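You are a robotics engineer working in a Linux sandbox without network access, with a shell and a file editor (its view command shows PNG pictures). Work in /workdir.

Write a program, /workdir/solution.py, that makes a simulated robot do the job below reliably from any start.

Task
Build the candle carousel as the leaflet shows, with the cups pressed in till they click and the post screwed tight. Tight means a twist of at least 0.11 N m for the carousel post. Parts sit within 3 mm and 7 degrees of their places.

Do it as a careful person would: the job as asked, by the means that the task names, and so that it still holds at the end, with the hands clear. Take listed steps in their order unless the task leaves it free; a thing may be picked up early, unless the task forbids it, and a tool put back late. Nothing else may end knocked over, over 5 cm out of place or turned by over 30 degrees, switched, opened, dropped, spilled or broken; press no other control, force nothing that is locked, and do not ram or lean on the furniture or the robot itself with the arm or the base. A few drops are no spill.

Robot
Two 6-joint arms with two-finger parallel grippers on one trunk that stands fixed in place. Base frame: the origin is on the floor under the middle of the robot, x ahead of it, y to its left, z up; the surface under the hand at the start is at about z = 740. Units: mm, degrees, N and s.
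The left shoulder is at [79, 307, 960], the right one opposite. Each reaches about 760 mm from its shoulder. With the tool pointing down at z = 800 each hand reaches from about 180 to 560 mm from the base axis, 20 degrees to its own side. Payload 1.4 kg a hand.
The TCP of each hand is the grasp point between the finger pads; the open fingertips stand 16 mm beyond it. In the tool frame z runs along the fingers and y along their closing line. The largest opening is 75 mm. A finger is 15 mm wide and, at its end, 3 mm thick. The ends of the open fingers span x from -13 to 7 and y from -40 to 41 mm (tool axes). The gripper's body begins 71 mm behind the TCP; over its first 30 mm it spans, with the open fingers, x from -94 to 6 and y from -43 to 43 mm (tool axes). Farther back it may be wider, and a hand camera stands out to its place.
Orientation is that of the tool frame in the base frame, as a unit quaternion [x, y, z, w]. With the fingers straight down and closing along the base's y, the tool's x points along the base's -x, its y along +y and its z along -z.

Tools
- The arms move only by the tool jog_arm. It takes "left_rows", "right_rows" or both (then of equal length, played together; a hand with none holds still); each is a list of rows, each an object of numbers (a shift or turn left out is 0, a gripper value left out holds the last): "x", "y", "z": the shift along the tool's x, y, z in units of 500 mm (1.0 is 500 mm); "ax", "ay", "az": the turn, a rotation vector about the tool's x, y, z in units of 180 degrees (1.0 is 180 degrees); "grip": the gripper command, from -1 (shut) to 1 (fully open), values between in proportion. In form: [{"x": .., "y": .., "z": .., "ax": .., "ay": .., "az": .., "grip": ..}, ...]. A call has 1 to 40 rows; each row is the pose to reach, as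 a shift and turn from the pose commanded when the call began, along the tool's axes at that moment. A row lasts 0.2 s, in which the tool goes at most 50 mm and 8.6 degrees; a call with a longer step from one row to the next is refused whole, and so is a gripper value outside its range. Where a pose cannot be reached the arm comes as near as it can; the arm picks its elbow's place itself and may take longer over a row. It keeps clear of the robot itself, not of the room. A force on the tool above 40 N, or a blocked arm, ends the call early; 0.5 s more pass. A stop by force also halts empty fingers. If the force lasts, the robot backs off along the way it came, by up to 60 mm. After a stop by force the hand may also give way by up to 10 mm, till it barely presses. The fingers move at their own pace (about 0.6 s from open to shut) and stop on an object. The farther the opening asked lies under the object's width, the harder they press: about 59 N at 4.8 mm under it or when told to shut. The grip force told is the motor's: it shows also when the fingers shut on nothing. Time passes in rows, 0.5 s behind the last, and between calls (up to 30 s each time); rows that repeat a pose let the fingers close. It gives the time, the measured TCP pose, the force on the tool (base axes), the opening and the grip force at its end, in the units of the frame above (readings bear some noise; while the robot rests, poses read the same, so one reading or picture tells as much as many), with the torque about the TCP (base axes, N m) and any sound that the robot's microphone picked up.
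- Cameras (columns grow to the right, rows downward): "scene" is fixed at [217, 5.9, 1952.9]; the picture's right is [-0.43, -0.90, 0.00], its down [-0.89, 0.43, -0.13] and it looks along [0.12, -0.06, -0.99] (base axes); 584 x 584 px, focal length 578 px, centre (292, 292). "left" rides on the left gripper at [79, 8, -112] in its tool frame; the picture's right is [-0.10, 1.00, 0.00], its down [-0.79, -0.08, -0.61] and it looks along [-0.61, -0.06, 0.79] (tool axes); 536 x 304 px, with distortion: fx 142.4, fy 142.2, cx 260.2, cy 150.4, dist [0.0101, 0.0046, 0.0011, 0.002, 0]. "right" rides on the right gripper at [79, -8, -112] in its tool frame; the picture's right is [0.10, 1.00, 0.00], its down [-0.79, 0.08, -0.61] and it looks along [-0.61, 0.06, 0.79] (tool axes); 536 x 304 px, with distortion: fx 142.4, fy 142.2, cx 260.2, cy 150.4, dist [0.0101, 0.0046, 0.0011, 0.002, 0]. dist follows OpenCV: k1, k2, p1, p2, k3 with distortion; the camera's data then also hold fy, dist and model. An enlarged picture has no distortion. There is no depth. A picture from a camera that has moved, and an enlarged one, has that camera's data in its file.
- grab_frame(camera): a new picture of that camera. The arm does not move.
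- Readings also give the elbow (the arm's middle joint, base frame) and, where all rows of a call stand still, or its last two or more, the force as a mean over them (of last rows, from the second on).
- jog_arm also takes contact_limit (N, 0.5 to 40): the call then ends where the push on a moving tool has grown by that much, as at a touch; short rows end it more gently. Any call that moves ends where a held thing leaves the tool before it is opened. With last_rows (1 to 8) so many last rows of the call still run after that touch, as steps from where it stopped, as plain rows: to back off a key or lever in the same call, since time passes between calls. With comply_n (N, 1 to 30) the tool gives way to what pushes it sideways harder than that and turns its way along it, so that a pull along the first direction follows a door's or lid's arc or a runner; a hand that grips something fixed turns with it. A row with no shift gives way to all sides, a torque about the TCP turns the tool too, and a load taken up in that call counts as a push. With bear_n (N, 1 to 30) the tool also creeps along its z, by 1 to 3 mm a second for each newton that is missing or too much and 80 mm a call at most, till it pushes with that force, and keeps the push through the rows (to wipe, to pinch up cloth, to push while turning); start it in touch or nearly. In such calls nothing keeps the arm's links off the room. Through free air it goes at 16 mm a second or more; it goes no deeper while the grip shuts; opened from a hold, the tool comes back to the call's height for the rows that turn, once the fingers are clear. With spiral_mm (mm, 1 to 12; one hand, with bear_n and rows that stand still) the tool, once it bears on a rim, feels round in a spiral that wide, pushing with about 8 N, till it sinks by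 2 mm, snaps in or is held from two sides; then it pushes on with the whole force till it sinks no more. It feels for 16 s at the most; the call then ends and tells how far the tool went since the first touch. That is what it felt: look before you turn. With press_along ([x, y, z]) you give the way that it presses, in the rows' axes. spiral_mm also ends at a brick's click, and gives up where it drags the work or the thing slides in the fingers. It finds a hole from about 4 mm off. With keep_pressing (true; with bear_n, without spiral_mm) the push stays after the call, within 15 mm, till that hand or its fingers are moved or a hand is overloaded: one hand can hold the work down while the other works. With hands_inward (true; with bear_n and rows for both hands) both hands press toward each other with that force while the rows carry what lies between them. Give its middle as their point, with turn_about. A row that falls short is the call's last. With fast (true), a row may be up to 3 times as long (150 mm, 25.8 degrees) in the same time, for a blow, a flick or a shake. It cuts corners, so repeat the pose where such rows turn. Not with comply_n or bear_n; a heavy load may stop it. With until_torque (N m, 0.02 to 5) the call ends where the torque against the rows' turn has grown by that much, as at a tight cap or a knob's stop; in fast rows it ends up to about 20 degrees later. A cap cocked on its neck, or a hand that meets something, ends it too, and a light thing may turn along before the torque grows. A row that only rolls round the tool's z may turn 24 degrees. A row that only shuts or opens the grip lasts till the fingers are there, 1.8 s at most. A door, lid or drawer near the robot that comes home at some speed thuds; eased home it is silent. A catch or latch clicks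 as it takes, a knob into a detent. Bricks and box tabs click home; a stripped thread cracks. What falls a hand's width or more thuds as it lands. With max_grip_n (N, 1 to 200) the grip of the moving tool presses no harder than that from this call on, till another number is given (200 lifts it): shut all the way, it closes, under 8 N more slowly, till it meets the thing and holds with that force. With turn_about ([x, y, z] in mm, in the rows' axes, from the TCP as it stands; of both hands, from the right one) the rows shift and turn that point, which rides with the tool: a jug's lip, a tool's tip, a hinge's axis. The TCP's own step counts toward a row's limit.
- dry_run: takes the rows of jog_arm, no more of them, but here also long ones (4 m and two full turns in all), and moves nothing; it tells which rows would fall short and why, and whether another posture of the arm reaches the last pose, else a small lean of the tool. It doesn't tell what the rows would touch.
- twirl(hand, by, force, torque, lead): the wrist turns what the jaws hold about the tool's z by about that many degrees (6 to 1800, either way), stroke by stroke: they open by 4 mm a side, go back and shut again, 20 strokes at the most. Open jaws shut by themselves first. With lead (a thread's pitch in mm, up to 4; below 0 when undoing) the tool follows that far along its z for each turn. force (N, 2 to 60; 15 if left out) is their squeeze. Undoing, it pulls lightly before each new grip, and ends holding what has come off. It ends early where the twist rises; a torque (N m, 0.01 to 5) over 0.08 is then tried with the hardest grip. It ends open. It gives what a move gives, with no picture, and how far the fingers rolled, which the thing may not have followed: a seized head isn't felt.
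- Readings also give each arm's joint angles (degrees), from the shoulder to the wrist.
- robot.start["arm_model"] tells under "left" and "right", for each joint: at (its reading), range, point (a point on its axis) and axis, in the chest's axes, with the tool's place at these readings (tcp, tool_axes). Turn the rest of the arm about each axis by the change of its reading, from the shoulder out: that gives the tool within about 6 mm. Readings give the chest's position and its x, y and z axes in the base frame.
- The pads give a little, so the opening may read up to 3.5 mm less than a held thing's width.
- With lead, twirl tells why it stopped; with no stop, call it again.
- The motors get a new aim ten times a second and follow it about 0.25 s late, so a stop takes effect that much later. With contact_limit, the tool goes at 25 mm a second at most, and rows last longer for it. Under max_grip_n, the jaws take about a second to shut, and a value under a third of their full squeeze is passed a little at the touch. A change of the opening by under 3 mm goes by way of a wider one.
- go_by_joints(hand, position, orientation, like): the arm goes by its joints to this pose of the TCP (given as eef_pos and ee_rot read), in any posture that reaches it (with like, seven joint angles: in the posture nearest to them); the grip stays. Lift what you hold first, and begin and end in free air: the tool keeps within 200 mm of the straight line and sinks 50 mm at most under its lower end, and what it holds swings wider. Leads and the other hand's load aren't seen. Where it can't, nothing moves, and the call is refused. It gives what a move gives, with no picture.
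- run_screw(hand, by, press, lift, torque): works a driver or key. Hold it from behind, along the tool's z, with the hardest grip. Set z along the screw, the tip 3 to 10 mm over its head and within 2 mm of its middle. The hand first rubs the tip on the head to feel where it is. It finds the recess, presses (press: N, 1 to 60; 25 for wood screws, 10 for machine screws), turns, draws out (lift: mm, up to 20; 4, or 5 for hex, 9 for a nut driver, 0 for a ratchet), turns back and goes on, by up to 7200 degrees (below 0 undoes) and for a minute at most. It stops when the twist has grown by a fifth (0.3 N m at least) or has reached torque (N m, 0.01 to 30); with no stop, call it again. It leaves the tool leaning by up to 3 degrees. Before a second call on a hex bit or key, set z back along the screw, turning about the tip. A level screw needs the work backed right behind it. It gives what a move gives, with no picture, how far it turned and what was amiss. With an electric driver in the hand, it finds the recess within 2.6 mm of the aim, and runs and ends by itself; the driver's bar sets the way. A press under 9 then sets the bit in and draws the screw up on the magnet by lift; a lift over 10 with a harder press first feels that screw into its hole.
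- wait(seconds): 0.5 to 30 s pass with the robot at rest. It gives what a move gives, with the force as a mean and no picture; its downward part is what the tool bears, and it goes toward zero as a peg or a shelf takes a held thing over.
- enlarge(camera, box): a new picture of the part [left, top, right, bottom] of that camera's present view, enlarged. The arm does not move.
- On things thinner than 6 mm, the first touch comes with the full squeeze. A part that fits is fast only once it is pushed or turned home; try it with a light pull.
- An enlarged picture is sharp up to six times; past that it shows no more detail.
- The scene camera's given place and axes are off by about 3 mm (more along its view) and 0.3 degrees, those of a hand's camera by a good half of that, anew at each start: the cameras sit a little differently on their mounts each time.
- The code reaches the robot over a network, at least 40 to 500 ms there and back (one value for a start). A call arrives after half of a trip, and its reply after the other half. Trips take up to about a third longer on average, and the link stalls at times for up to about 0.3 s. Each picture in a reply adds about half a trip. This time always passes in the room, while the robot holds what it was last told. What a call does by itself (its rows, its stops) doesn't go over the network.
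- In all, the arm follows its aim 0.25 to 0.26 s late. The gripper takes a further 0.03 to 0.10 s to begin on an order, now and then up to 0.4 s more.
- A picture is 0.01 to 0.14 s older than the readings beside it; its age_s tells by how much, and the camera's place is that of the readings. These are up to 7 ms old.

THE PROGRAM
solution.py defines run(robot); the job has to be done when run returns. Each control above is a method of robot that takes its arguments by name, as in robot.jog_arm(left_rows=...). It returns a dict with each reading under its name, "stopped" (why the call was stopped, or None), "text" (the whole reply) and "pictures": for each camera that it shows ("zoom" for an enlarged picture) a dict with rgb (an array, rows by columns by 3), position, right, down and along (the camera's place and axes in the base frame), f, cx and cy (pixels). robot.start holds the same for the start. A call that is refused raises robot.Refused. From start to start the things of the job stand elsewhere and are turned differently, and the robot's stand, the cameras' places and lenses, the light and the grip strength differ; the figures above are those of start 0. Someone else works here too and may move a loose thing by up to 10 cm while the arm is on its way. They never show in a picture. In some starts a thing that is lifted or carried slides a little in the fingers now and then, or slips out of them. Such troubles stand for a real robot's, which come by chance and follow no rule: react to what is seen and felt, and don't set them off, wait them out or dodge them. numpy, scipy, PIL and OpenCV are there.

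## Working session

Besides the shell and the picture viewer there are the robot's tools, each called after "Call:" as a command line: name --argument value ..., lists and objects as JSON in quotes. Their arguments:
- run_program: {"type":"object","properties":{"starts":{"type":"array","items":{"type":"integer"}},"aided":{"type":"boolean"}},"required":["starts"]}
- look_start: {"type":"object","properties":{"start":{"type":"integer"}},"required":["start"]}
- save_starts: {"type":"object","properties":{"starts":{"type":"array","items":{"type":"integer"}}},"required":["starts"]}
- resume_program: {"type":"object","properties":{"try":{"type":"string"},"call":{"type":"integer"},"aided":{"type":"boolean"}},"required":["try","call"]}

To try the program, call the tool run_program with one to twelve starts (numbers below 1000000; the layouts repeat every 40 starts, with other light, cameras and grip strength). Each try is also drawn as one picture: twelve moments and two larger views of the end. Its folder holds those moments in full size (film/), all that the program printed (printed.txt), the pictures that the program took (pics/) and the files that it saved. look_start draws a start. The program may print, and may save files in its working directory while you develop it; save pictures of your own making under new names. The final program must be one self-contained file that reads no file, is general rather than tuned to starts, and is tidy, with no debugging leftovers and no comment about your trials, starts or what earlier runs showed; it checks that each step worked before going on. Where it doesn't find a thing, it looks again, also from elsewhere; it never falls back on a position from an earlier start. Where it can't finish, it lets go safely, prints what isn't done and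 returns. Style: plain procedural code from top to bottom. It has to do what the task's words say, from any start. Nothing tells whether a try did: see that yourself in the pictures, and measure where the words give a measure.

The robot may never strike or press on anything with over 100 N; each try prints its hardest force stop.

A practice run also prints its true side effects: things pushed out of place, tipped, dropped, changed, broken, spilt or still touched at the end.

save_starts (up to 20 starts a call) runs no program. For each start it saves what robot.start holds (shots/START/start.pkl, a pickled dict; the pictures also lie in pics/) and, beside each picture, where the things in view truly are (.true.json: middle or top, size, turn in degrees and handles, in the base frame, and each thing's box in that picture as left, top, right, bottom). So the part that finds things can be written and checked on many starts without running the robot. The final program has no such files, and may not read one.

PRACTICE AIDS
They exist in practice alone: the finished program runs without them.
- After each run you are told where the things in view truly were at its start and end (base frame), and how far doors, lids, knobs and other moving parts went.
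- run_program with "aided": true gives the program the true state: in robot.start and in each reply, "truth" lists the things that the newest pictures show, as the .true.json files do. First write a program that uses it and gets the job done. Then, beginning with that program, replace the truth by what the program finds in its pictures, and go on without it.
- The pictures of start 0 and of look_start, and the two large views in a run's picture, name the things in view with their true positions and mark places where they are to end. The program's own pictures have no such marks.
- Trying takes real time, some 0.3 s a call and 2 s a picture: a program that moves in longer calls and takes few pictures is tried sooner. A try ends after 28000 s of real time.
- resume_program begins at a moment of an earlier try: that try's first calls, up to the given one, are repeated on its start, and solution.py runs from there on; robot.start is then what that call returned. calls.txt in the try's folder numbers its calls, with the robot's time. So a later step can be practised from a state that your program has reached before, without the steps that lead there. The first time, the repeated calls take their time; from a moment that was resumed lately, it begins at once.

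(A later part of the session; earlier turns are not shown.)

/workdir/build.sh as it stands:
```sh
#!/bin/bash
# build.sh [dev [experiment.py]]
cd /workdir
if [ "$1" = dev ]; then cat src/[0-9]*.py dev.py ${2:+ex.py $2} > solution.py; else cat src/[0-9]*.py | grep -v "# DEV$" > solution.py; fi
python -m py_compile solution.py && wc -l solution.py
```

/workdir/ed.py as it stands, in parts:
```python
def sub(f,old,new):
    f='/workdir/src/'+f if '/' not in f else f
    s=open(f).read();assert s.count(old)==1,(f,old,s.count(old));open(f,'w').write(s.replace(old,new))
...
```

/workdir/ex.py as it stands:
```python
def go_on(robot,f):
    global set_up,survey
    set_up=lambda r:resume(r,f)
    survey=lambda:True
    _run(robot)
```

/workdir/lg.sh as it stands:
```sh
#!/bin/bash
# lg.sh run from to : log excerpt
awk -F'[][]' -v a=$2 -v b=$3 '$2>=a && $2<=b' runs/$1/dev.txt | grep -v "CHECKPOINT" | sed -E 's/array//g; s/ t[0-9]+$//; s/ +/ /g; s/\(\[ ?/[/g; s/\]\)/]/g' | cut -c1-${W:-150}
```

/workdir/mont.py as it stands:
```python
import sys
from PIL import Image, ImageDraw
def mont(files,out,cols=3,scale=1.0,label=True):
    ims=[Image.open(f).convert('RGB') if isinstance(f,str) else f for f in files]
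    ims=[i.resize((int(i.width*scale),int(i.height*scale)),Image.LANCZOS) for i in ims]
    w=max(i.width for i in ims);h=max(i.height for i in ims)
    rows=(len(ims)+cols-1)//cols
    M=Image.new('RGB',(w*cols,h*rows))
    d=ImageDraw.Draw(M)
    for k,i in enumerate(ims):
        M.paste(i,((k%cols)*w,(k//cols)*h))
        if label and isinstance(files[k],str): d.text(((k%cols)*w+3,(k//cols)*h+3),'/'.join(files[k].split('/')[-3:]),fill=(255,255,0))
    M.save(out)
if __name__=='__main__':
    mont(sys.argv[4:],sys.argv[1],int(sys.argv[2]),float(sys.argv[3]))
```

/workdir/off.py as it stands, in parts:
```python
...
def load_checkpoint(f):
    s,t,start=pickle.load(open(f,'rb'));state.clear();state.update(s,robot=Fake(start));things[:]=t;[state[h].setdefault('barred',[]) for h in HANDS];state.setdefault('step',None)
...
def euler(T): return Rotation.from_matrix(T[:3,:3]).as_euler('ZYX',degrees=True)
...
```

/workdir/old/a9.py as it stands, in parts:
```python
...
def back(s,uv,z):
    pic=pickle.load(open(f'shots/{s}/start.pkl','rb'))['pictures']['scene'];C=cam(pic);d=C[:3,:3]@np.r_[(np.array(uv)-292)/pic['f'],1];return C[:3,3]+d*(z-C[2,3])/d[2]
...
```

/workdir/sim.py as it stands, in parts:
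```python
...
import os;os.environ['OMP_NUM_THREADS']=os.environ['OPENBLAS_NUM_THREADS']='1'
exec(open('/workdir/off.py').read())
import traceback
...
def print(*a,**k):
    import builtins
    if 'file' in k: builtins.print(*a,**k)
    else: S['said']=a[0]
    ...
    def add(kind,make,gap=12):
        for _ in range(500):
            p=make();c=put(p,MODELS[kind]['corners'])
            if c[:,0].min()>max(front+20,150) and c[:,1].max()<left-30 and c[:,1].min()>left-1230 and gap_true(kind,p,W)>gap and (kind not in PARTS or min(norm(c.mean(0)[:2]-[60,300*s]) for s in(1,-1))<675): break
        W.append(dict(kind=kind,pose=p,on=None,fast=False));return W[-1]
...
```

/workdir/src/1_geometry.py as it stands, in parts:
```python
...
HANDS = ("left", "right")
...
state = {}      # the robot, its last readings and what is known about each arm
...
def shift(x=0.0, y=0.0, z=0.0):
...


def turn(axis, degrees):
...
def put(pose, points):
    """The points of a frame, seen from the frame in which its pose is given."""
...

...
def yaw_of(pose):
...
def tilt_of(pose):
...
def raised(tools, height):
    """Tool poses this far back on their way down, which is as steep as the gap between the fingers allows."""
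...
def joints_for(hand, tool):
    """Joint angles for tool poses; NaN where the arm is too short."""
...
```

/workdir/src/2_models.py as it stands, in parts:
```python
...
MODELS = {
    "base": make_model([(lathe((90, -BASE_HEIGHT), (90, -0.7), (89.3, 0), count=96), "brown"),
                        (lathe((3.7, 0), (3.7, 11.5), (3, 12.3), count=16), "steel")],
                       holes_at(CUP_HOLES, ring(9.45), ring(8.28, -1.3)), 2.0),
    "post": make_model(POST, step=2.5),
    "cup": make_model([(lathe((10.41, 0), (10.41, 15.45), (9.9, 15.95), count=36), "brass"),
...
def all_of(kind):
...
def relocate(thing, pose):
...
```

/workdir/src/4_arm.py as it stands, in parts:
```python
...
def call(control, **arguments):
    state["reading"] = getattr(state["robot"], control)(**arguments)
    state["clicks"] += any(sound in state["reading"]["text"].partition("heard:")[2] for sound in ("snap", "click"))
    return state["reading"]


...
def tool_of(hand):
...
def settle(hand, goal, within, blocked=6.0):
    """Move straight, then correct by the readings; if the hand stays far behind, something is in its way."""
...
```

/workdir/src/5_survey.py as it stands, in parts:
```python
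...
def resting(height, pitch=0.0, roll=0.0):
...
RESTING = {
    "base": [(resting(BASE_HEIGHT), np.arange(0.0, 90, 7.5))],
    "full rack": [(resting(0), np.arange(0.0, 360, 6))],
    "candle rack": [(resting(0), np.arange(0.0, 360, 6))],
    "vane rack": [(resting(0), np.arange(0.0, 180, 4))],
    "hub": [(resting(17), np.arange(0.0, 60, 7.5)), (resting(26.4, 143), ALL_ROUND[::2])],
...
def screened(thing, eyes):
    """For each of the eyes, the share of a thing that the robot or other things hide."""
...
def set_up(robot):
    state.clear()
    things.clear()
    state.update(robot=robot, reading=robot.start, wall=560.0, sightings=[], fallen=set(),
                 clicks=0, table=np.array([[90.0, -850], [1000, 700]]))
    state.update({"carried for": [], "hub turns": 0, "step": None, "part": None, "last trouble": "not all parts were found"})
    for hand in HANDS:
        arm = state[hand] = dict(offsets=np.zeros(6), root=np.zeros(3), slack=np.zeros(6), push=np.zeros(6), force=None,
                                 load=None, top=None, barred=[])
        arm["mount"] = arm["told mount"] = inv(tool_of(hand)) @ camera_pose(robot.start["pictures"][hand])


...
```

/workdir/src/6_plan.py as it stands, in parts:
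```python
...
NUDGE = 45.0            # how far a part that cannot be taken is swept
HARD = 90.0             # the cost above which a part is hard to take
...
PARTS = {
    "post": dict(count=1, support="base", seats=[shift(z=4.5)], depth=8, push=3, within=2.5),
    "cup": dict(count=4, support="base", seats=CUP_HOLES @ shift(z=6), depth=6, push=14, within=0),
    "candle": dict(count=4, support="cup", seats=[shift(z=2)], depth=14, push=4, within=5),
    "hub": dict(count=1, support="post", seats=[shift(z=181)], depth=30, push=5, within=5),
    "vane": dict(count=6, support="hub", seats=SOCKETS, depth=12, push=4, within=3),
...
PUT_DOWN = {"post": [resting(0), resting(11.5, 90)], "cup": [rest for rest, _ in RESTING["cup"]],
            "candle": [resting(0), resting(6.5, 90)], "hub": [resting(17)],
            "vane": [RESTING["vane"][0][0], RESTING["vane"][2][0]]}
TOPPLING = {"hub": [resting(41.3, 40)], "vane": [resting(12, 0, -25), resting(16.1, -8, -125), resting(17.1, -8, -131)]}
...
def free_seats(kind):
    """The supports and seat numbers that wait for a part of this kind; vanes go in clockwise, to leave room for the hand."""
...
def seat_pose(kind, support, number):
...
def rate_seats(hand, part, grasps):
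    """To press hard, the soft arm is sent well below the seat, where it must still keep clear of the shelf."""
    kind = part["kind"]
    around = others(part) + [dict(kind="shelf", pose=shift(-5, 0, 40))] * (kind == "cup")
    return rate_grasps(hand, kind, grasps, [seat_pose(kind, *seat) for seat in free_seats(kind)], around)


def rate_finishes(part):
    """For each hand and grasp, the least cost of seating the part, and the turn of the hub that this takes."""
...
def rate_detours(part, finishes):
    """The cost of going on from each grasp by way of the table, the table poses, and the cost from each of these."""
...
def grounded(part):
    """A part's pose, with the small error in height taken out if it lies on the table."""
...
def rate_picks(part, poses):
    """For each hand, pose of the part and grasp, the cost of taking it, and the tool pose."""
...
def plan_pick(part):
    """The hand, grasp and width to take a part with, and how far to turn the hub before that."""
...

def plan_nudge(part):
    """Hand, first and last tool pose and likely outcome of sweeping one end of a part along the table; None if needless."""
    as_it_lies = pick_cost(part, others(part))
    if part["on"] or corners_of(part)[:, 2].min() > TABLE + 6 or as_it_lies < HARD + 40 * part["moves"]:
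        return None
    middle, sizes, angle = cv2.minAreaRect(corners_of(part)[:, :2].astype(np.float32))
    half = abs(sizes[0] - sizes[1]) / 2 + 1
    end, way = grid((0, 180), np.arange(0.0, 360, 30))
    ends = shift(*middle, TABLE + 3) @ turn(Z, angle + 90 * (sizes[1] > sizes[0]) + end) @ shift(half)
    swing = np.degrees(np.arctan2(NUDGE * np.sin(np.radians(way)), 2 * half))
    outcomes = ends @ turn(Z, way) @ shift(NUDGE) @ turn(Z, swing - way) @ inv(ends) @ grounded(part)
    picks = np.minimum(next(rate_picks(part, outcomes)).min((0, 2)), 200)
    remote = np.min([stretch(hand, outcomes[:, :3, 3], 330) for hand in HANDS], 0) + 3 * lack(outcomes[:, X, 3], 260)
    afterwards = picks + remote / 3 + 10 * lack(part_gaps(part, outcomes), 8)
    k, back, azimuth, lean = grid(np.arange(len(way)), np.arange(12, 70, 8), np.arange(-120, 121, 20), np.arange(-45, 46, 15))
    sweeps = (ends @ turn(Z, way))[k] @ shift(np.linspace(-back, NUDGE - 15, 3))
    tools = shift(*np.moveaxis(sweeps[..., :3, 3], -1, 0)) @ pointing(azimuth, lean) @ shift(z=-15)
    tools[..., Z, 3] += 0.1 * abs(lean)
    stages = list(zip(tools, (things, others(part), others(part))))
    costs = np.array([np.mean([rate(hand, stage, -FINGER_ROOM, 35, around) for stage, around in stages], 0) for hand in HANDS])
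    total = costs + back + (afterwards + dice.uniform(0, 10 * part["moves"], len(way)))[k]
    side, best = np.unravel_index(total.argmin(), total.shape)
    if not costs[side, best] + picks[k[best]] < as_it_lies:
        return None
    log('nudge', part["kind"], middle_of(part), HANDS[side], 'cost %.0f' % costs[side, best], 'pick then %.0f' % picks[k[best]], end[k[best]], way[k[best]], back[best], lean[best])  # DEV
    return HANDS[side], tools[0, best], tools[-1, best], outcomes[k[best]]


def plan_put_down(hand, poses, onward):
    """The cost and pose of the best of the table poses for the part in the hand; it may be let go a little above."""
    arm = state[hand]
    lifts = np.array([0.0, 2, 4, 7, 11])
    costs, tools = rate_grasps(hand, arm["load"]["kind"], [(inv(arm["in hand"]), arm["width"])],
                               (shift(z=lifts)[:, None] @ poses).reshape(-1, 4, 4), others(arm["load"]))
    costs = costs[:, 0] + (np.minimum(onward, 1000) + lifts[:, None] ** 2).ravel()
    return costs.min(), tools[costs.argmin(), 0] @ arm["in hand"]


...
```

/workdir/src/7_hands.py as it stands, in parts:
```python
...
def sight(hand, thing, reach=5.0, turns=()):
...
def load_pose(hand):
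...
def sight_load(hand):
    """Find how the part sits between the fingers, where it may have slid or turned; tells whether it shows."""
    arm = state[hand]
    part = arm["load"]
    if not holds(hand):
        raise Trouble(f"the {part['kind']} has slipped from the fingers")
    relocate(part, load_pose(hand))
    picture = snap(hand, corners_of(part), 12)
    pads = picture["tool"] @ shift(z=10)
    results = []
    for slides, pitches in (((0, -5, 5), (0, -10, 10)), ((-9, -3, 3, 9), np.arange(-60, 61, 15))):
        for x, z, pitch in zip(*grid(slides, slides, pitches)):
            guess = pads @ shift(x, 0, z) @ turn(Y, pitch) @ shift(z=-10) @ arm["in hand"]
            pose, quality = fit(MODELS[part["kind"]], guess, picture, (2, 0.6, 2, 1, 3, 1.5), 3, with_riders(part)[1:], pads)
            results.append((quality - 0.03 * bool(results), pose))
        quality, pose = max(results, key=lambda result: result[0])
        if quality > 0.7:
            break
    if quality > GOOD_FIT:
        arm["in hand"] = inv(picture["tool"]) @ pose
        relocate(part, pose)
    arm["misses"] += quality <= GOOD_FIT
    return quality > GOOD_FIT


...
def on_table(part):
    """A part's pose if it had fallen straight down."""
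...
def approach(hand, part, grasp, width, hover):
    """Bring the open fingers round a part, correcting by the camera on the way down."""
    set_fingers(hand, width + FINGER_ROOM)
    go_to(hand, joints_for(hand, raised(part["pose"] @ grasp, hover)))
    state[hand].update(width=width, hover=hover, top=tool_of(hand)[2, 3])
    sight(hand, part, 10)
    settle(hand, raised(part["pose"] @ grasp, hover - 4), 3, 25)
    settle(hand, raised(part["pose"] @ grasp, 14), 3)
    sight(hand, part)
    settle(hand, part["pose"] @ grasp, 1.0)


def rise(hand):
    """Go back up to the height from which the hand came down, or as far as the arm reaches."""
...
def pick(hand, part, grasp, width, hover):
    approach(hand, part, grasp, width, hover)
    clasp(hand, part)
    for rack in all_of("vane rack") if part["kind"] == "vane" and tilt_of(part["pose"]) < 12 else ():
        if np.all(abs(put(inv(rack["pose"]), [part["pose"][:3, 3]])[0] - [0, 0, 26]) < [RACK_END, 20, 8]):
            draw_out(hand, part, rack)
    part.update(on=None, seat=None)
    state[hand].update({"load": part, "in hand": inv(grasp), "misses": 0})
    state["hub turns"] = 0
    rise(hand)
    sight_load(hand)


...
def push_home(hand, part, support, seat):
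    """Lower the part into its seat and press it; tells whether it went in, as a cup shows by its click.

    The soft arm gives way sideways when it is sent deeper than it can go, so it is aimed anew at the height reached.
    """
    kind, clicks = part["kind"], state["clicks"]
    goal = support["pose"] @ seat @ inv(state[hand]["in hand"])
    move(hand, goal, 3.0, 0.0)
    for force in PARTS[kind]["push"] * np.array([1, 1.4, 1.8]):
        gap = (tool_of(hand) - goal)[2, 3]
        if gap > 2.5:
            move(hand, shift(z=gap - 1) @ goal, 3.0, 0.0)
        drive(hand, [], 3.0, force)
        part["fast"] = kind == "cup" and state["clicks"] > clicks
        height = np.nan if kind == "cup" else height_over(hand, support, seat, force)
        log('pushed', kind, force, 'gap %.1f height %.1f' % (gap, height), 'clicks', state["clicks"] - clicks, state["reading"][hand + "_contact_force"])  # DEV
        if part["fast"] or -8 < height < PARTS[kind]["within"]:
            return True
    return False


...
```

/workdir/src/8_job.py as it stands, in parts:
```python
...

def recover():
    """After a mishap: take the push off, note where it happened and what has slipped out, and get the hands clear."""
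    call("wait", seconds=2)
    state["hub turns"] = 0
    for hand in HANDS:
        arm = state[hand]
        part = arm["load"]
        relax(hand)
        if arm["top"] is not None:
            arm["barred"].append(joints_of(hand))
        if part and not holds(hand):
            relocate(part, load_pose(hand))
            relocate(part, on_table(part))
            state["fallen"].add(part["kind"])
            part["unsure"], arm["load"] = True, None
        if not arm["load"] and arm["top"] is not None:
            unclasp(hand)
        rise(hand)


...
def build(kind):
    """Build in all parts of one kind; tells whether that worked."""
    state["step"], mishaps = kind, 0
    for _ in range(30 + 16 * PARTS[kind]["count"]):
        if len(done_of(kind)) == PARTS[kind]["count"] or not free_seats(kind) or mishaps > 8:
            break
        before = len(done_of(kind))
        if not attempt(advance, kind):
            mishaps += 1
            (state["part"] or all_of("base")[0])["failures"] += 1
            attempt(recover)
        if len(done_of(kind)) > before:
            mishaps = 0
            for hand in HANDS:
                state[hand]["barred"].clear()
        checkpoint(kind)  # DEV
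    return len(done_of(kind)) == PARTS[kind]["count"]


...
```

```bash
cd /workdir && cat > /tmp/t44.py <<'E'
exec(open('/workdir/off.py').read())
load_checkpoint('/workdir/runs/040_start44/cp956.pkl')
for w in ((0,-25),(-8,-125),(-8,-131),(12,-5),(11,0),(14,-10),(16,-25),(10,5)): print(w,-put(turn(Y,w[0])@turn(X,w[1]),MODELS['vane']['corners'])[:,2].min())
v=[v for v in all_of('vane') if not v['done']][1]
T0=list(TOPPLING['vane'])
for extra in ([(12.3,12,-5)],[(12.3,11,0)],[(12.3,0,-5)],[(12.3,0,5)]):
  for pd in ((0,2),(0,2,1)):
    PUT_DOWN['vane']=[RESTING["vane"][k][0] for k in pd];TOPPLING['vane']=T0+[resting(*e) for e in extra]
    picks,tools=rate_picks(v,[grounded(v)]);picks=picks[:,0]
    fin,turns=rate_finishes(v)
    det,poses,onward=rate_detours(v,fin)
    print(extra,pd,' '.join('%s%d:%.0f+%.0f'%(HANDS[s][0],k,picks[s,k],det[s,k]) for s,k in zip(*np.nonzero(np.isfinite(picks)))))
    E=np.array([euler(p) for p in poses]);key=E[:,2].round()
    print('    ',[(int(r),int(onward[key==r].min())) for r in sorted(set(key))])
E
python /tmp/t44.py
```

```text
(0, -25) 11.847715446443408
(-8, -125) 16.14582213094924
(-8, -131) 17.070916194352026
(12, -5) 12.887159277066619
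(11, 0) 12.695409379179383
(14, -10) 13.360024216351057
(16, -25) 12.976495031603218
(10, 5) 12.80364719679424
[(12.3, 12, -5)] (0, 2) r34:16+inf r35:8+inf r36:15+inf r37:25+inf r105:2+inf r106:9+inf r107:30+inf r108:65+inf
     [(-131, 70), (-125, 70), (-77, 60), (-25, 70), (-5, 70), (144, 171), (145, 172)]
[(12.3, 12, -5)] (0, 2, 1) r34:16+252 r35:8+258 r36:15+264 r37:25+274 r105:2+249 r106:9+256 r107:30+277 r108:65+313
     [(-131, 70), (-125, 70), (-77, 60), (-25, 70), (-5, 70), (90, 220), (144, 171), (145, 172)]
[(12.3, 11, 0)] (0, 2) r34:16+inf r35:8+inf r36:15+inf r37:25+inf r105:2+inf r106:9+inf r107:30+inf r108:65+inf
     [(-131, 70), (-125, 70), (-77, 60), (-25, 70), (0, 70), (144, 171), (145, 172)]
[(12.3, 11, 0)] (0, 2, 1) r34:16+252 r35:8+258 r36:15+264 r37:25+274 r105:2+249 r106:9+256 r107:30+277 r108:65+313
     [(-131, 70), (-125, 70), (-77, 60), (-25, 70), (0, 70), (90, 220), (144, 171), (145, 172)]
[(12.3, 0, -5)] (0, 2) r34:16+inf r35:8+inf r36:15+inf r37:25+inf r105:2+inf r106:9+inf r107:30+inf r108:65+inf
     [(-131, 70), (-125, 70), (-77, 60), (-25, 70), (-5, 70), (144, 171), (145, 172)]
[(12.3, 0, -5)] (0, 2, 1) r34:16+252 r35:8+258 r36:15+264 r37:25+274 r105:2+249 r106:9+256 r107:30+277 r108:65+313
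     [(-131, 70), (-125, 70), (-77, 60), (-25, 70), (-5, 70), (90, 220), (144, 171), (145, 172)]
[(12.3, 0, 5)] (0, 2) r34:16+inf r35:8+inf r36:15+inf r37:25+inf r105:2+inf r106:9+inf r107:30+inf r108:65+inf
     [(-131, 70), (-125, 70), (-77, 60), (-25, 70), (5, 70), (144, 171), (145, 172)]
[(12.3, 0, 5)] (0, 2, 1) r34:16+252 r35:8+258 r36:15+264 r37:25+274 r105:2+249 r106:9+256 r107:30+277 r108:65+313
     [(-131, 70), (-125, 70), (-77, 60), (-25, 70), (5, 70), (90, 220), (144, 171), (145, 172)]
```

```bash
cd /workdir && cat > /tmp/t44.py <<'E'
exec(open('/workdir/off.py').read())
load_checkpoint('/workdir/runs/040_start44/cp956.pkl')
v=[v for v in all_of('vane') if not v['done']][0]
picks,tools=rate_picks(v,[grounded(v)]);picks=picks[:,0]
for s,k in zip(*np.nonzero(np.isfinite(picks))):
    T=tools[s,0,k];h=HANDS[s];print(h,k,picks[s,k].round(),'tool',T[:3,3].round(),'z',T[:3,2].round(2),'cam',put(T,[state[h]['mount'][:3,3]])[0].round(),'joints',joints_for(h,T).round())
import inspect as I
src=open('/workdir/src/6_plan.py').read();a=src.index('def plan_nudge');b=src.index('def plan_put_down')
code=src[a:b].replace('    side, best = np.unravel_index(total.argmin(), total.shape)\n','''    side, best = np.unravel_index(total.argmin(), total.shape)
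    for j in range(len(way)):
        c=costs[:,k==j];s_,b_=np.unravel_index((c+back[k==j]).argmin(),c.shape);d=(ends@turn(Z,way))[j]
        print('end',ends[j][:2,3].round(),'dir',yaw_of(d).round(),'cost',c[s_,b_].round(),HANDS[s_],'back',back[k==j][b_],'az',azimuth[k==j][b_],'lean',lean[k==j][b_],'pick',picks[j].round(),'after',afterwards[j].round(),'->',put(outcomes[j],[MODELS[part['kind']]['middle']])[0].round(),yaw_of(outcomes[j]).round())
''').replace('as_it_lies < HARD + 40 * part["moves"]','False')
exec(code);plan_nudge(v)
E
python /tmp/t44.py; W=150 ./lg.sh 040_start44 956 1030 | grep -v recognise | cut -c1-230 | head -60
```

```text
right 54 80.0 tool [196. -42. 767.] z [-0.18  0.02 -0.98] cam [143. -78. 891.] joints [ 52.  34. 115.  37.  81.  34.]
right 55 134.0 tool [195. -43. 767.] z [-0.05  0.06 -1.  ] cam [126. -82. 882.] joints [ 54.  29. 122.  29.  85.  37.]
end [185.  16.] dir 113.0 cost inf left back 12 az -120 lean -45 pick 122.0 after 188.0 -> [179.  34. 750.] 107.0
end [185.  16.] dir 143.0 cost 50.0 right back 28 az 20 lean -30 pick 200.0 after 266.0 -> [169.  27. 750.] 131.0
end [185.  16.] dir 173.0 cost 62.0 right back 20 az 0 lean -30 pick 200.0 after 267.0 -> [164.  10. 750.] 144.0
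end [185.  16.] dir -157.0 cost 55.0 right back 20 az 0 lean -30 pick 200.0 after 262.0 -> [168. -11. 750.] 148.0
end [185.  16.] dir -127.0 cost 37.0 right back 28 az 0 lean -30 pick 54.0 after 104.0 -> [181. -31. 750.] 144.0
end [185.  16.] dir -97.0 cost 17.0 right back 20 az 20 lean -30 pick 200.0 after 236.0 -> [199. -45. 750.] 131.0
end [185.  16.] dir -67.0 cost 17.0 right back 20 az 20 lean -30 pick 1.0 after 33.0 -> [214. -49. 750.] 107.0
end [185.  16.] dir -37.0 cost 43.0 right back 28 az 20 lean -30 pick 37.0 after 73.0 -> [222. -37. 750.] 83.0
end [185.  16.] dir -7.0 cost inf left back 12 az -120 lean -45 pick 20.0 after 62.0 -> [225. -15. 750.] 70.0
end [185.  16.] dir 23.0 cost inf left back 12 az -120 lean -45 pick 57.0 after 105.0 -> [220.   9. 750.] 66.0
end [185.  16.] dir 53.0 cost inf left back 12 az -120 lean -45 pick 118.0 after 176.0 -> [208.  27. 750.] 70.0
end [185.  16.] dir 83.0 cost inf left back 12 az -120 lean -45 pick 114.0 after 180.0 -> [192.  35. 750.] 83.0
end [205. -31.] dir -67.0 cost inf left back 12 az -120 lean -45 pick 1.0 after 33.0 -> [214. -49. 750.] 107.0
end [205. -31.] dir -37.0 cost inf left back 12 az -120 lean -45 pick 200.0 after 212.0 -> [224. -40. 750.] 131.0
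end [205. -31.] dir -7.0 cost 61.0 right back 36 az 20 lean -15 pick 7.0 after 10.0 -> [229. -23. 750.] 144.0
end [205. -31.] dir 23.0 cost inf left back 12 az -120 lean -45 pick 1.0 after 7.0 -> [224.  -1. 750.] 148.0
end [205. -31.] dir 53.0 cost 57.0 right back 36 az 20 lean -15 pick 1.0 after 22.0 -> [211.  19. 750.] 144.0
end [205. -31.] dir 83.0 cost 23.0 right back 36 az 40 lean -15 pick 18.0 after 59.0 -> [194.  32. 750.] 131.0
end [205. -31.] dir 113.0 cost 18.0 right back 28 az 40 lean -30 pick 122.0 after 188.0 -> [179.  34. 750.] 107.0
end [205. -31.] dir 143.0 cost 18.0 left back 28 az 40 lean -30 pick 200.0 after 287.0 -> [171.  22. 750.] 83.0
end [205. -31.] dir 173.0 cost 34.0 right back 28 az 40 lean -30 pick 200.0 after 298.0 -> [168.  -1. 750.] 70.0
end [205. -31.] dir -157.0 cost 44.0 right back 20 az 40 lean -30 pick 200.0 after 296.0 -> [173. -25. 750.] 66.0
end [205. -31.] dir -127.0 cost 17.0 right back 12 az 40 lean -30 pick 200.0 after 282.0 -> [186. -43. 750.] 70.0
end [205. -31.] dir -97.0 cost 17.0 right back 12 az 40 lean -30 pick 129.0 after 188.0 -> [201. -50. 750.] 83.0
nudge vane [196.72  -7.17 751.81] right cost 17 pick then 1 0 180.0 20 -30
[956] route 120 4
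[958] plan vane right 54 pick 85 onward 91 finish inf best pick 85 best finish 26 turn 0 tilts 10 85
[961] see vane q 0.94 at [212.1 -35.1 747.7] [106.8 -4.3 -75.2] d [ 1.5 0.4 -0.4] rot 0.3
[964] see vane q 0.00 at [212.1 -35.1 747.7] [106.8 -4.3 -75.2] d [0. 0. 0.] rot 0.0
[965] see vane q 0.00 at [212.1 -35.1 747.7] [106.8 -4.3 -75.2] d [0. 0. 0.] rot 0.0
[965] TROUBLE the vane is not where it was seen 
[970] plan vane left 99 pick 83 onward 96 finish inf best pick 83 best finish 26 turn 0 tilts 10 77
[972] route 150 6
[973] TEXT jog_arm left hand out of reach, approached as far as the arm can: row 26 (row 26: the arm would meet the robot's body; short by 14.0 mm and
[974] see vane q 0.98 at [210.5 -37.5 747.7] [106.4 -4. -75.1] d [-0.8 -1.6 -0.4] rot 0.8
[975] TEXT jog_arm left hand out of reach, approached as far as the arm can: row 1 (row 1: the arm would meet the robot's body; short by 4.0 mm and 0.
[976] TEXT jog_arm left hand out of reach, approached as far as the arm can: row 1 (row 1: the arm would meet the robot's body; short by 5.0 mm and 0.
[977] TEXT jog_arm left hand out of reach, approached as far as the arm can: row 1 (row 1: the arm would meet the robot's body; short by 5.0 mm and 0.
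[978] TEXT jog_arm left hand out of reach, approached as far as the arm can: row 1 (row 1: the arm would meet the robot's body; short by 7.0 mm and 0.
[979] TROUBLE something is in the way of the left hand 
[982] route 120 4
[986] see vanerack q 0.89 at [ 377.9 -413.9 739.4] [88.6 0.3 -0. ] d [ 0.3 0.4 -0.1] rot 0.1
[986] TROUBLE no way was found to take the vane to its place 
[990] see vanerack q 0.90 at [ 377.7 -414.5 739.4] [88.6 0.3 -0.1] d [-0.1 -0.6 0. ] rot 0.1
[990] TROUBLE no way was found to take the vane to its place 
[991] route 120 4
[993] nudge vane [196.69 -7.04 751.83] right cost 17 pick then 1 0 180.0 20 -30
[996] see vane q 0.91 at [211.9 -35.5 748.7] [106.6 -4.2 -75.3] d [1. 0.5 0.6] rot 0.3
[1004] plan vane left 99 pick 47 onward 96 finish inf best pick 47 best finish 26 turn 0 tilts 10 77
[1006] route 150 6
[1008] see vane q 0.96 at [214.7 -63.9 747.7] [113.7 -4.1 -75. ] d [ 0.9 0.5 -0.3] rot 0.7
[1011] see vane q 0.97 at [213.6 -64.7 747.8] [113.6 -3.8 -74.9] d [-1. -0.8 0. ] rot 0.3
[1012] TEXT jog_arm left hand out of reach, approached as far as the arm can: row 2 (row 2: the arm would meet the robot's body; short by 6.0 mm and 0
[1013] TROUBLE something is in the way of the left hand 
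[1016] route 150 7
[1019] plan vane left 99 pick 103 onward 96 finish inf best pick 103 best finish 26 turn 0 tilts 10 77
[1021] route 150 6
[1023] see vane q 0.97 at [212.6 -64.9 747.9] [113.5 -4. -75. ] d [-0.5 -1.2 -0.1] rot 0.8
[1024] TEXT jog_arm left hand out of reach, approached as far as the arm can: row 1 (row 1: the arm would meet the robot's body; short by 4.0 mm and 1
[1025] TEXT jog_arm left hand out of reach, approached as far as the arm can: row 1 (row 1: the arm would meet the robot's body; short by 5.0 mm and 0
[1026] TROUBLE something is in the way of the left hand 
[1029] route 120 5
```

```bash
cd /workdir && cat > /tmp/e.py <<'E'
exec(open('/workdir/ed.py').read())
sub('6_plan.py','''"vane": [RESTING["vane"][0][0], RESTING["vane"][2][0]]}''','''"vane": [rest for rest, _ in RESTING["vane"][:3]]}''')
sub('6_plan.py','''as_it_lies < HARD + 40 * part["moves"]:''','''as_it_lies < HARD + 40 * (part["moves"] - part["failures"]):''')
sub('6_plan.py','''    outcomes = ends @ turn(Z, way) @ shift(NUDGE) @ turn(Z, swing - way) @ inv(ends) @ grounded(part)
    picks = np.minimum(next(rate_picks(part, outcomes)).min((0, 2)), 200)
''','''    variants = [ends @ turn(Z, way) @ shift(share * NUDGE) @ turn(Z, share * swing + askew - way) @ inv(ends) @ grounded(part)
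                for share, askew in ((1, 0), (0.7, -10), (0.7, 10))]
    outcomes = variants[0]
    picks = np.mean([np.minimum(next(rate_picks(part, poses)).min((0, 2)), 200) for poses in variants], 0)
''')
sub('7_hands.py','''    settle(hand, raised(part["pose"] @ grasp, 14), 3)
    sight(hand, part)
''','''    settle(hand, raised(part["pose"] @ grasp, 14), 3)
    if screened(part, put(tool_of(hand), [state[hand]["mount"][:3, 3]]))[0] < 0.7:
        sight(hand, part)
''')
sub('4_arm.py','''state["clicks"] += any(''','''state["clicked"] |= any(''')
sub('5_survey.py','''clicks=0,''','''clicked=False,''')
sub('7_hands.py','''    state["hub turns"] = 0
    rise(hand)
    sight_load(hand)''','''    state.update({"hub turns": 0, "clicked": False})
    rise(hand)
    sight_load(hand)''')
sub('7_hands.py','''    kind, clicks = part["kind"], state["clicks"]
''','''    kind = part["kind"]
''')
sub('7_hands.py','''state["clicks"] > clicks''','''state["clicked"]''')
sub('7_hands.py','''state["clicks"] - clicks''','''state["clicked"]''')
sub('8_job.py','''            relocate(part, load_pose(hand))
            relocate(part, on_table(part))
            state["fallen"].add(part["kind"])
            part["unsure"], arm["load"] = True, None
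''','''            relocate(part, load_pose(hand))
            note_fall(part)
            arm["load"] = None
''')
sub('8_job.py','''def recover():''','''def note_fall(part):
    """Note where a part that has slipped out is likely to be: in a seat that was right below it, or on the table."""
    kind = part["kind"]
    part["unsure"] = True
    for support, number in free_seats(kind) if kind == state["step"] and (kind != "cup" or state["clicked"]) else ():
        seat = seat_pose(kind, support, number)
        error = inv(seat) @ part["pose"]
        if norm(error[:2, 3]) < 5 and error[2, 3] < PARTS[kind]["depth"] + 10 and tilt_of(error) < 10:
            relocate(part, seat @ turn(Z, yaw_of(error)))
            part.update(on=support, seat=number, done=kind != "post", fast=kind == "cup")
            return
    relocate(part, on_table(part))
    state["fallen"].add(kind)


def recover():''')
sub('8_job.py','mishaps > 8','mishaps > 12')
E
python /tmp/e.py; grep -n "clicks" sim.py dev.py ex.py src/*.py off.py; grep -n "screens" src/*.py; cat sim.py
```

```text
sim.py:105:            if t['kind']=='cup' and (force or 0)>5 and not floor: state['clicks']+=1;t['fast']=True
dev.py:95:    for k,v in {'step':None,'hub turns':0,'clicks':0,'carried for':[],'last trouble':'','part':things[0]}.items(): state.setdefault(k,v)
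src/7_hands.py:396:        log('pushed', kind, force, 'gap %.1f height %.1f' % (gap, height), 'clicks', state["clicked"], state["reading"][hand + "_contact_force"])  # DEV
src/3_vision.py:64:    picture = dict(eye=camera_pose(raw), f=raw["f"], centre=np.array([raw["cx"], raw["cy"]]), screens=[],
src/3_vision.py:75:            picture["screens"].append(ConvexHull(corners).equations)
src/3_vision.py:78:    picture["screens"].append(ConvexHull(shelf).equations)
src/3_vision.py:123:    for planes in picture["screens"]:
src/5_survey.py:226:    picture["screens"] = []
"""kinematic stand-in for the robot with fake perception: finds planner dead ends.  python sim.py first last [drop p] [move p]"""
import os;os.environ['OMP_NUM_THREADS']=os.environ['OPENBLAS_NUM_THREADS']='1'
exec(open('/workdir/off.py').read())
import traceback
W=[];S={};START=pickle.load(open('/workdir/shots/9/start.pkl','rb'))
def log(*a): print(f"[{S['calls']}]",*a,file=S['log'],flush=True)
def checkpoint(name):
    if 0: pickle.dump(({k:v for k,v in state.items() if k!='robot'},things,START),open(f"/tmp/sim/cp{S['seed']}_{S['calls']}.pkl",'wb'))
def print(*a,**k):
    import builtins
    if 'file' in k: builtins.print(*a,**k)
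    else: S['said']=a[0]
def overlay(*a): pass
def noise(mm,deg): return from_step(np.r_[R.normal(0,mm,3),R.normal(0,deg,3)])
def riders(t): return [t]+[r for o in W if o['on'] is t for r in riders(o)]
def move_true(t,pose):
    c=pose@inv(t['pose'])
    for r in riders(t): r['pose']=c@r['pose']
def gap_true(kind,pose,rest):
    b=part_balls(kind,np.eye(4));return model_gaps(centres_of(pose,b),b[:,3],placed(rest),40)[0]
def layout():
    W.clear();U=R.uniform;b=np.array([U(355,600),U(-175,70)]);left=b[1]+U(585,655);front=min(U(100,270),b[0]-220)
    def add(kind,make,gap=12):
        for _ in range(500):
            p=make();c=put(p,MODELS[kind]['corners'])
            if c[:,0].min()>max(front+20,150) and c[:,1].max()<left-30 and c[:,1].min()>left-1230 and gap_true(kind,p,W)>gap and (kind not in PARTS or min(norm(c.mean(0)[:2]-[60,300*s]) for s in(1,-1))<675): break
        W.append(dict(kind=kind,pose=p,on=None,fast=False));return W[-1]
    at=lambda x,y,yaw,rest:shift(x,y)@turn(Z,yaw)@rest
    add('base',lambda:at(*b,U(0,360),resting(20)));add('leaflet',lambda:at(max(b[0]+U(160,320),610),b[1]+U(-90,90),U(-5,5),resting(0)))
    c=add('candle rack',lambda:at(np.clip(b[0]+U(-100,120),330,580),b[1]+U(170,350),U(-115,-65),resting(0)),20)
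    v=add('vane rack',lambda:at(np.clip(b[0]+U(-80,100),330,560),b[1]-U(240,400),U(85,97),resting(0)),20)
    add('hub',lambda:at(b[0]-U(30,200),b[1]-U(40,360),U(0,360),resting(17)),20)
    for _ in range(4): add('cup',lambda:at(c['pose'][0,3]+U(-230,190),c['pose'][1,3]+U(-420,200),0,resting(12)),20)
    for k in range(6):
        r=R.random() if k==0 else 1
        if r<.35: W.append(dict(kind='vane',pose=v['pose']@shift(50.*R.integers(6)-125,0,25.6)@turn(Z,R.choice([90,-90]))@DROOP,on=None,fast=False));continue
        rest=RESTING['vane'][2 if r<.45 else 0][0]
        add('vane',lambda:at(v['pose'][0,3]+U(-220,130),v['pose'][1,3]+U(-220,330),U(0,360),rest)@shift(-32))
    for kind,seat in [('post',RACKED_POST)]+[('candle',s) for s in RACKED_CANDLES]: W.append(dict(kind=kind,pose=c['pose']@seat,on=c,fast=False))
    S['table']=np.array([[front,left-1260],[front+700,left]])
class Robot:
    start=START
    class Refused(Exception): pass
def call(control,**k): S['calls']+=1;return state['reading']
def seats_true(t):
    if t['kind'] not in PARTS: return []
    p=PARTS[t['kind']];return [(s,s['pose']@seat) for s in W if s['kind']==p['support'] and (s['on'] or s['kind']=='base') for seat in p['seats']]
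def seat_under(t):
    for s,g in seats_true(t):
        e=inv(g)@t['pose']
        if norm(e[:2,3])<14 and -30<e[2,3]<PARTS[t['kind']]['depth'] and tilt_of(e)<9 and (t['kind']!='vane' or abs(yaw_of(e))<9): return s,g,e[2,3]
def fall(t,wild=False):
    kind=t['kind'];ways=[r for r,_ in RESTING[kind]][:3 if kind=='vane' else 9];up=t['pose'][2,:3]
    if kind in('post','candle') and tilt_of(t['pose'])>8 or wild and kind in('post','candle'): rest=ways[0]
    elif wild: rest=ways[R.choice(len(ways))] if R.random()<.5 else ways[0]
    elif kind=='vane' and -142<np.degrees(np.arctan2(up[1],up[2]))<20 or kind=='hub' and tilt_of(t['pose'])<80: rest=ways[0]
    elif kind!='vane': rest=min(ways,key=lambda r:abs(tilt_of(r)-tilt_of(t['pose'])))
    else: rest=max(ways,key=lambda r:r[2,:3]@up)
    axis=2 if kind in('post','candle') and abs(rest[2,2])<.5 else 0
    head=lambda p:np.degrees(np.arctan2(p[1,axis],p[0,axis]))
    for k in range(300):
        p=turn(Z,head(t['pose'])-head(rest)+R.normal(0,90 if wild else 1.5))@rest;m=middle_of(t)+R.normal(0,40 if wild else 1+k/10,3)
        p=shift(*(m-put(p,[MODELS[kind]['middle']])[0])[:2])@p
        if gap_true(kind,p,[o for o in W if not any(o is r for r in riders(t))])>-1: break
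    move_true(t,p)
def let_go(hand,wild=False):
    t=S['held'].pop(hand)[0];u=None if wild else seat_under(t)
    if S.get('turning'): u=(*seats_true(t)[0],0);S['turning']=False
    if t['kind']=='base' : move_true(t,shift(*t['pose'][:2,3],760)@turn(Z,yaw_of(t['pose'])));return
    if u and u[2]<3.5:
        s,g,_=u;p=g@(DROOP if t['kind']=='vane' else turn(Z,yaw_of(inv(g)@t['pose'])));t['on']=s
        if t['kind']=='post': p=p@shift(z=-4.5*min(S['screwed']/1080,1));t['fast']=S['screwed']>=1080
        move_true(t,p)
    else:
        low=corners_of(t)[:,2].min()-TABLE
        if low>14: S['events'].append(f"drop-{t['kind']}");log('SIM dropped',t['kind'],low)
        t['on']=None;fall(t,low>25)
def set_width(hand,w): state['reading']=dict(state['reading']);state['reading'][hand+'_grip_width']=w
def set_fingers(hand,opening,squeeze=200):
    S['calls']+=1
    if opening>0:
        if hand in S['held']: let_go(hand)
        set_width(hand,min(opening,75));return opening
    tool=tool_of(hand);pad=put(tool,slab((-4,0,4),(-4,0,4),(4,8,12,15)))
    c=[t for t in W if t['kind'] in GRASPS and model_gaps(pad.T[None],np.zeros(len(pad)),placed([t]))[0]<0]
    if not c: set_width(hand,0.);return 0.
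    t=min(c,key=lambda t:t['kind']=='base');S['picks']+=1;S['turning']=t['kind']=='post' and t['on'] is not None and t['on']['kind']=='base' and state['part']['kind']=='post' and state['part']['on'] is all_of('base')[0] and not state['part']['done']
    if t['kind']=='post' and t['fast'] and not S['turning']: t=t['on']
    in_hand=inv(tool)@t['pose'];seated=t['on'] is not None and t['kind'] in('hub','post') and t['on']['kind']!='candle rack'
    if not seated and t['kind']!='base':
        k=3 if R.random()<.12 else 1;in_hand=shift(z=10)@shift(R.normal(0,.9*k),0,R.normal(0,.8*k))@from_step(np.r_[0,0,0,R.normal(0,[.6,1.2*k,.8])])@shift(z=-10)@in_hand
    S['picks']-=seated;t['on']=None;S['held'][hand]=t,in_hand;S['jam']=None;set_width(hand,state[hand]['width']-1.2)
def follow(hand,path,pace=35.,force=None,**options):
    arm=state[hand];S['calls']+=1;path=subdivide(hand,[aim_of(hand),*path],8,3);assert np.isfinite(path).all();stopped=None
    held=S['held'].get(hand);end=path[-1];tool=tool_at(hand,end)@noise(.4,.1)
    if held and S.get('turning'):
        turned=-sum(wrap(np.diff(yaw_of(tool_at(hand,path)@held[1]))));S['screwed']+=turned
        if S['screwed']>1080 and options: stopped='the torque grew'
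    elif held:
        t=held[0];move_true(t,tool@held[1]);u=seat_under(t)
        if u:
            if S['jam'] is None: S['jam']=R.random()<.15 and state[hand]['load'] is not None
            floor=PARTS[t['kind']]['depth']*(.99 if norm((inv(u[1])@t['pose'])[:2,3])>3.2 else .6 if S['jam'] else 0)
            tool=shift(z=max(0,floor-u[2]))@tool
            if t['kind']=='cup' and (force or 0)>5 and not floor: state['clicks']+=1;t['fast']=True
        else: S['jam']=None;tool=shift(z=max(0,TABLE-corners_of(t)[:,2].min()))@tool
    b=finger_balls(opening_of(hand));tool=shift(z=max(0,TABLE-(put(tool,b[:,:3])[:,2]-b[:,3]).min()))@tool
    q=joints_for(hand,tool);q=q if np.isfinite(q).all() else end
    rest=[o for o in W if o is not S.get('ghost') and not(held and any(o is r for r in riders(held[0])))]
    if pace>15 and S['move'] and R.random()<S['move']:
        t=R.choice([o for o in rest if o['kind'] in GRASPS and not o['on'] and abs(corners_of(o)[:,2].min()-TABLE)<3 and not any(o is h[0] for h in S['held'].values())] or [None])
        for _ in range(20 if t else 0):
            p=shift(*R.uniform(-70,70,2))@t['pose']
            if gap_true(t['kind'],p,[o for o in W if not any(o is r for r in riders(t))])>15 and 200<p[0,3]<620 and abs(p[1,3])<S['table'][1,1]-80: move_true(t,p);S['events'].append('moved-'+t['kind']);log('SIM moved',t['kind']);break
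    balls=np.vstack([finger_balls(opening_of(hand)+3*bool(held)),BODY_BALLS]+([part_balls(held[0]['kind'],held[1])] if held and pace>15 else []))
    c,r=arm_balls(hand,np.vstack([path[1:-1] if force is None else np.zeros((0,6)),q]),balls)
    g=model_gaps(c,r,placed(rest),1).min()
    if g<-2.2:
        k=min(rest,key=lambda o:model_gaps(c,r,placed([o]),1).min())['kind'];S['events'].append(f'hit-{k}{g:.0f}');log('SIM hit',k,g,'pace',pace)
    set_joints(hand,q);arm.update(aim=end,force=None if stopped else force)
    if held:
        move_true(held[0],tool_of(hand)@held[1])
        if pace>15 and held[0]['kind']!='base' and state[hand]['load'] and R.random()<S['drop']:
            move_true(held[0],tool_at(hand,path[R.integers(len(path))])@held[1]);let_go(hand,True);set_width(hand,0.);stopped='the held thing left the tool'
    return stopped
def snap(camera,points,margin=8.):
    S['calls']+=1;S['pics']+=1
    if camera not in HANDS: return dict(eye=shift(400,0,1900)@turn(X,180),f=570.,centre=np.array([600.,600]),screens=[],hidden=np.zeros((1200,1200),np.uint8))
    tool=tool_of(camera)
    return dict(tool=tool,eye=tool@state[camera]['mount'],f=142.,centre=np.array([260.,150]),hidden=np.zeros((304,536),np.uint8),
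                screens=[ConvexHull(put(tool,c)).equations for c in [s[0] for s in finger_solids(opening_of(camera))]+GRIPPER_BODY]+[ConvexHull(SHELF['solids'][0][0]-[12,0,0]).equations])
def share(t,picture):
    k=(id(t),t['pose'].tobytes())
    if k not in picture: picture[k]=visible_edges(MODELS[t['kind']],t['pose'],picture,[o for o in W if o is not t])[2]
    return picture[k]
def alike(t,guess):
    kind=t['kind']
    if kind=='vane': return t['pose']
    period={'base':90,'hub':60,'candle rack':360,'vane rack':180}.get(kind,.01)
    return t['pose']@turn(Z,period*np.round(yaw_of(inv(t['pose'])@guess)/period))
def fit(model,guess,picture,spread,reach,around=(),axes=None,prior=None):
    kind=[k for k,m in MODELS.items() if m is model][0]
    for t in W:
        if t['kind']==kind:
            p=alike(t,guess)
            if norm(put(p,model['corners'])-put(guess,model['corners']),axis=1).mean()<reach+3: return p@noise(.3,.25),.9*min(1,share(t,picture)/.25)
    return guess,.2
def unexplained(kind,around): return [t for t in W if t['kind']==kind and all(norm(middle_of(t)-middle_of(o))>9 for o in around if o['kind']==kind)]
def recognise(kind,picture,place,around,reach=None,ways=None):
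    for t in sorted(unexplained(kind,around),key=lambda t:norm(middle_of(t)-place)):
        ups=[r[2,:3] for r,_ in ways];up=t['pose'][2,:3]
        if abs(middle_of(t)-place)[:2].max()<reach+8 and share(t,picture)>.3 and max(u@up if kind=='vane' else np.cos(np.arccos(np.clip(u[2],-1,1))-np.arccos(np.clip(up[2],-1,1))) for u in ups)>.95:
            S['yaw',kind]=t;return alike(t,shift(*place)@ways[0][0])@noise(1,.5),.9
    return None,0.
def collect(kind,count,pictures):
    for t in unexplained(kind,things):
        if len(all_of(kind))<count and not t['on'] and any(share(t,p)>.5 for p in pictures): add_thing(kind,t['pose']@noise(2,1))
    return len(all_of(kind))==count
def match_riders(thing,picture):
    t=[t for t in W if t['kind']==thing['kind']][0]
    if norm(middle_of(t)-middle_of(thing))>10 or share(t,picture)<.15: return False
    e=yaw_of(inv(thing['pose'])@alike(t,thing['pose']));relocate(thing,thing['pose']@turn(Z,e));return True
def survey():
    things.clear();state['floor']=TABLE;state['table seen']=S['table'].copy();state['table']=S['table'].copy();state['wall']=S['table'][1,1]+100
    for h in HANDS: set_joints(h,parked(h));state[h]['offsets']=R.normal(0,[1,1.5,1.5,2,2,2]);set_joints(h,parked(h))
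    for t in W:
        n=add_thing(t['kind'],t['pose']@noise(1.5,.4) if t['kind']!='base' else t['pose'].copy(),all_of('candle rack')[0] if t['on'] else None);n['done']=t['kind']=='base'
        if t['on']: n['pose']=n['on']['pose']@inv(t['on']['pose'])@t['pose']
    log('layout',' '.join('%s:%d,%d'%(t['kind'],*middle_of(t)[:2]) for t in W if t['kind']!='candle'))
_attempt=attempt
def attempt(step,*a):
    r=_attempt(step,*a)
    if not r: S['events'].append('T:'+state['last trouble'].replace('the ','').replace(' ','_')[:34])
    if not r and 'first' not in S: S['first']=1;pickle.dump(({k:v for k,v in state.items() if k!='robot'},things,START),open(f"/tmp/sim/first{S['seed']}.pkl",'wb'))
    if S['calls']>6000: raise RuntimeError('too long')
    return r
_turn_hub=turn_hub
def turn_hub(*a): S['turns']+=1;_turn_hub(*a)
_nudge=nudge
def nudge(part,*a):
    t=min([t for t in W if t['kind']==part['kind']],key=lambda t:norm(middle_of(t)-middle_of(part)));S['events'].append('nudge-'+part['kind']);S['ghost']=t
    try: _nudge(part,*a)
    finally: S['ghost']=None
    t['pose']=part['pose']@shift(*R.normal(0,5,3));t['pose']=turn(Z,0)@shift(*t['pose'][:3,3])@turn(Z,R.normal(0,12))@shift(*-t['pose'][:3,3])@t['pose'];fall(t)
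def trial(seed,drop=0,move=0,keep=False):
    global R,dice
    os.makedirs('/tmp/sim',exist_ok=True);R=np.random.default_rng(seed);dice=np.random.default_rng(0);S.clear()
    S.update(seed=seed,keep=keep,calls=0,pics=0,picks=0,turns=0,screwed=0,held={},events=[],drop=drop,move=move,said='',log=open(f'/tmp/sim/{seed}.txt','w'));layout();t0=time.process_time()
    try: run(Robot())
    except Exception as e: log(traceback.format_exc());S['said']='CRASH '+repr(e)[:80]
    ok=all(t['on'] and t['on']['kind']==PARTS[t['kind']]['support'] and (t['fast'] or t['kind'] not in('post','cup')) for t in W if t['kind'] in PARTS) and not S['held']
    pickle.dump(({k:v for k,v in state.items() if k!='robot'},things,START),open(f'/tmp/sim/end{seed}.pkl','wb'));ev={}
    for e in S['events']: ev[e]=ev.get(e,0)+1
    return f"{seed} {'ok' if ok else 'FAIL'} c{S['calls']} p{S['picks']} t{S['turns']} {time.process_time()-t0:.0f}s "+' '.join(k+(f'*{n}' if n>1 else '') for k,n in ev.items())+('' if ok and S['said']=='The carousel is built.' else ' || '+S['said'][:110])
if __name__=='__main__':
    from multiprocessing import Pool
    from functools import partial
    a=sys.argv[1:];seeds=range(*map(int,a[0].split('-'))) if '-' in a[0] else list(map(int,a[0].split(',')))
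    with Pool(2) as pool:
        for line in pool.imap_unordered(partial(trial,drop=float(a[1]) if a[1:] else 0,move=float(a[2]) if a[2:] else 0,keep=len(seeds)<5),seeds): print(line,file=sys.stdout,flush=True)
```

```bash
cd /workdir && sed -i "s/state\['clicks'\]+=1/state['clicked']=True/" sim.py && sed -i "s/'clicks':0/'clicked':False/" dev.py && cat > /tmp/t44.py <<'E'
exec(open('/workdir/off.py').read())
load_checkpoint('/workdir/runs/040_start44/cp956.pkl')
v,w=[v for v in all_of('vane') if not v['done']]
t0=time.time();r=plan_nudge(v);print(time.time()-t0, r and (put(r[3],[MODELS['vane']['middle']]),yaw_of(r[3]),r[1][:3,3],r[2][:3,3]))
t0=time.time();plan_pick(w);print(time.time()-t0)
picks,tools=rate_picks(v,[grounded(v)]);T=tools[1,0,54]
for h in (35,14): print(screened(v,put(raised(T,h),[state['right']['mount'][:3,3]])))
E
python /tmp/t44.py
```

```text
nudge vane [196.72  -7.17 751.81] right cost 17 pick then 50 0 180.0 20 -30
11.672665357589722 (array([[214.04, -48.7 , 750.16]]), np.float64(107.04076678555654), array([184.78,  37.24, 758.99]), array([204.03,  -8.91, 758.99]))
plan vane right 105 pick 6 onward 249 finish inf best pick 6 best finish 26 turn 0 tilts 5 90
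4.758194446563721
[1.]
[1.]
```

```bash
cd /workdir && cat ex.py | head -30; cat > e5.py <<'E'
def experiment(robot): go_on(robot,'/workdir/runs/040_start44/cp956.pkl')
E
./build.sh dev e5.py; sed -n 955,958p runs/040_start44/calls.txt | cut -c1-200; (python sim.py 0-12 0.03 0.01 > /tmp/sim_a.txt 2>&1 &)
```

```text
def go_on(robot,f):
    global set_up,survey
    set_up=lambda r:resume(r,f)
    survey=lambda:True
    _run(robot)
2336 solution.py
955 1657.4 s enlarge
956 1664.2 s wait
957 1675.0 s jog_arm
958 1675.0 s enlarge
```

Call:
resume_program --try "040_start44" --call 956

```text
start 44: the program ran to its end; ended at 2076 s after 221 calls; force stops 0; side effects: none; picture: runs/041_start44/film.png
truly, at the start (base frame, mm): carousel base middle [407.0, -97.0, 756.0], turned -149.0 degrees; small red candle middle [443.0, 262.0, 788.0], turned -102.0 degrees; small red candle middle [435.0, 223.0, 788.0], turned -102.0 degrees; small red candle middle [427.0, 184.0, 788.0], turned -102.0 degrees; small red candle middle [419.0, 145.0, 788.0], turned -102.0 degrees; rotor hub middle [258.0, -343.0, 762.0], turned -159.0 degrees; rotor vane middle [290.0, -470.0, 750.0], turned -137.0 degrees; rotor vane middle [203.0, -10.0, 750.0], turned 106.0 degrees; rotor vane middle [479.0, -313.0, 750.0], turned 160.0 degrees; rotor vane middle [377.0, -630.0, 750.0], turned -94.0 degrees; rotor vane middle [481.0, -424.0, 750.0], turned 77.0 degrees; rotor vane middle [404.0, -541.0, 770.0], turned -3.0 degrees; candle cup middle [275.0, 188.0, 754.0], turned 147.0 degrees; candle cup middle [523.0, 263.0, 754.0], turned -32.0 degrees; candle cup middle [432.0, 396.0, 754.0], turned -126.0 degrees; candle cup middle [242.0, -214.0, 754.0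], turned 119.0 degrees
truly, at the end (base frame, mm): carousel base middle [408.0, -98.0, 756.0], turned -148.0 degrees; small red candle middle [468.0, -111.0, 807.0], turned -87.0 degrees; small red candle middle [394.0, -159.0, 807.0], turned -178.0 degrees; small red candle middle [421.0, -37.0, 807.0], turned -42.0 degrees; small red candle middle [348.0, -85.0, 807.0], turned 153.0 degrees; rotor hub middle [408.0, -98.0, 946.0], turned 131.0 degrees; rotor vane middle [365.0, -49.0, 945.0], turned 131.0 degrees; rotor vane middle [472.0, -86.0, 944.0], turned 11.0 degrees; rotor vane middle [387.0, -159.0, 945.0], turned -109.0 degrees; rotor vane middle [451.0, -147.0, 944.0], turned -49.0 degrees; rotor vane middle [344.0, -110.0, 945.0], turned -169.0 degrees; rotor vane middle [429.0, -37.0, 945.0], turned 71.0 degrees; candle cup middle [347.0, -84.0, 768.0], turned 61.0 degrees; candle cup middle [421.0, -37.0, 768.0], turned 15.0 degrees; candle cup middle [468.0, -111.0, 768.0], turned 134.0 degrees; candle cup middle [394.0, -158.0, 768.0], turned 103.0 degrees
The carousel is built.
```

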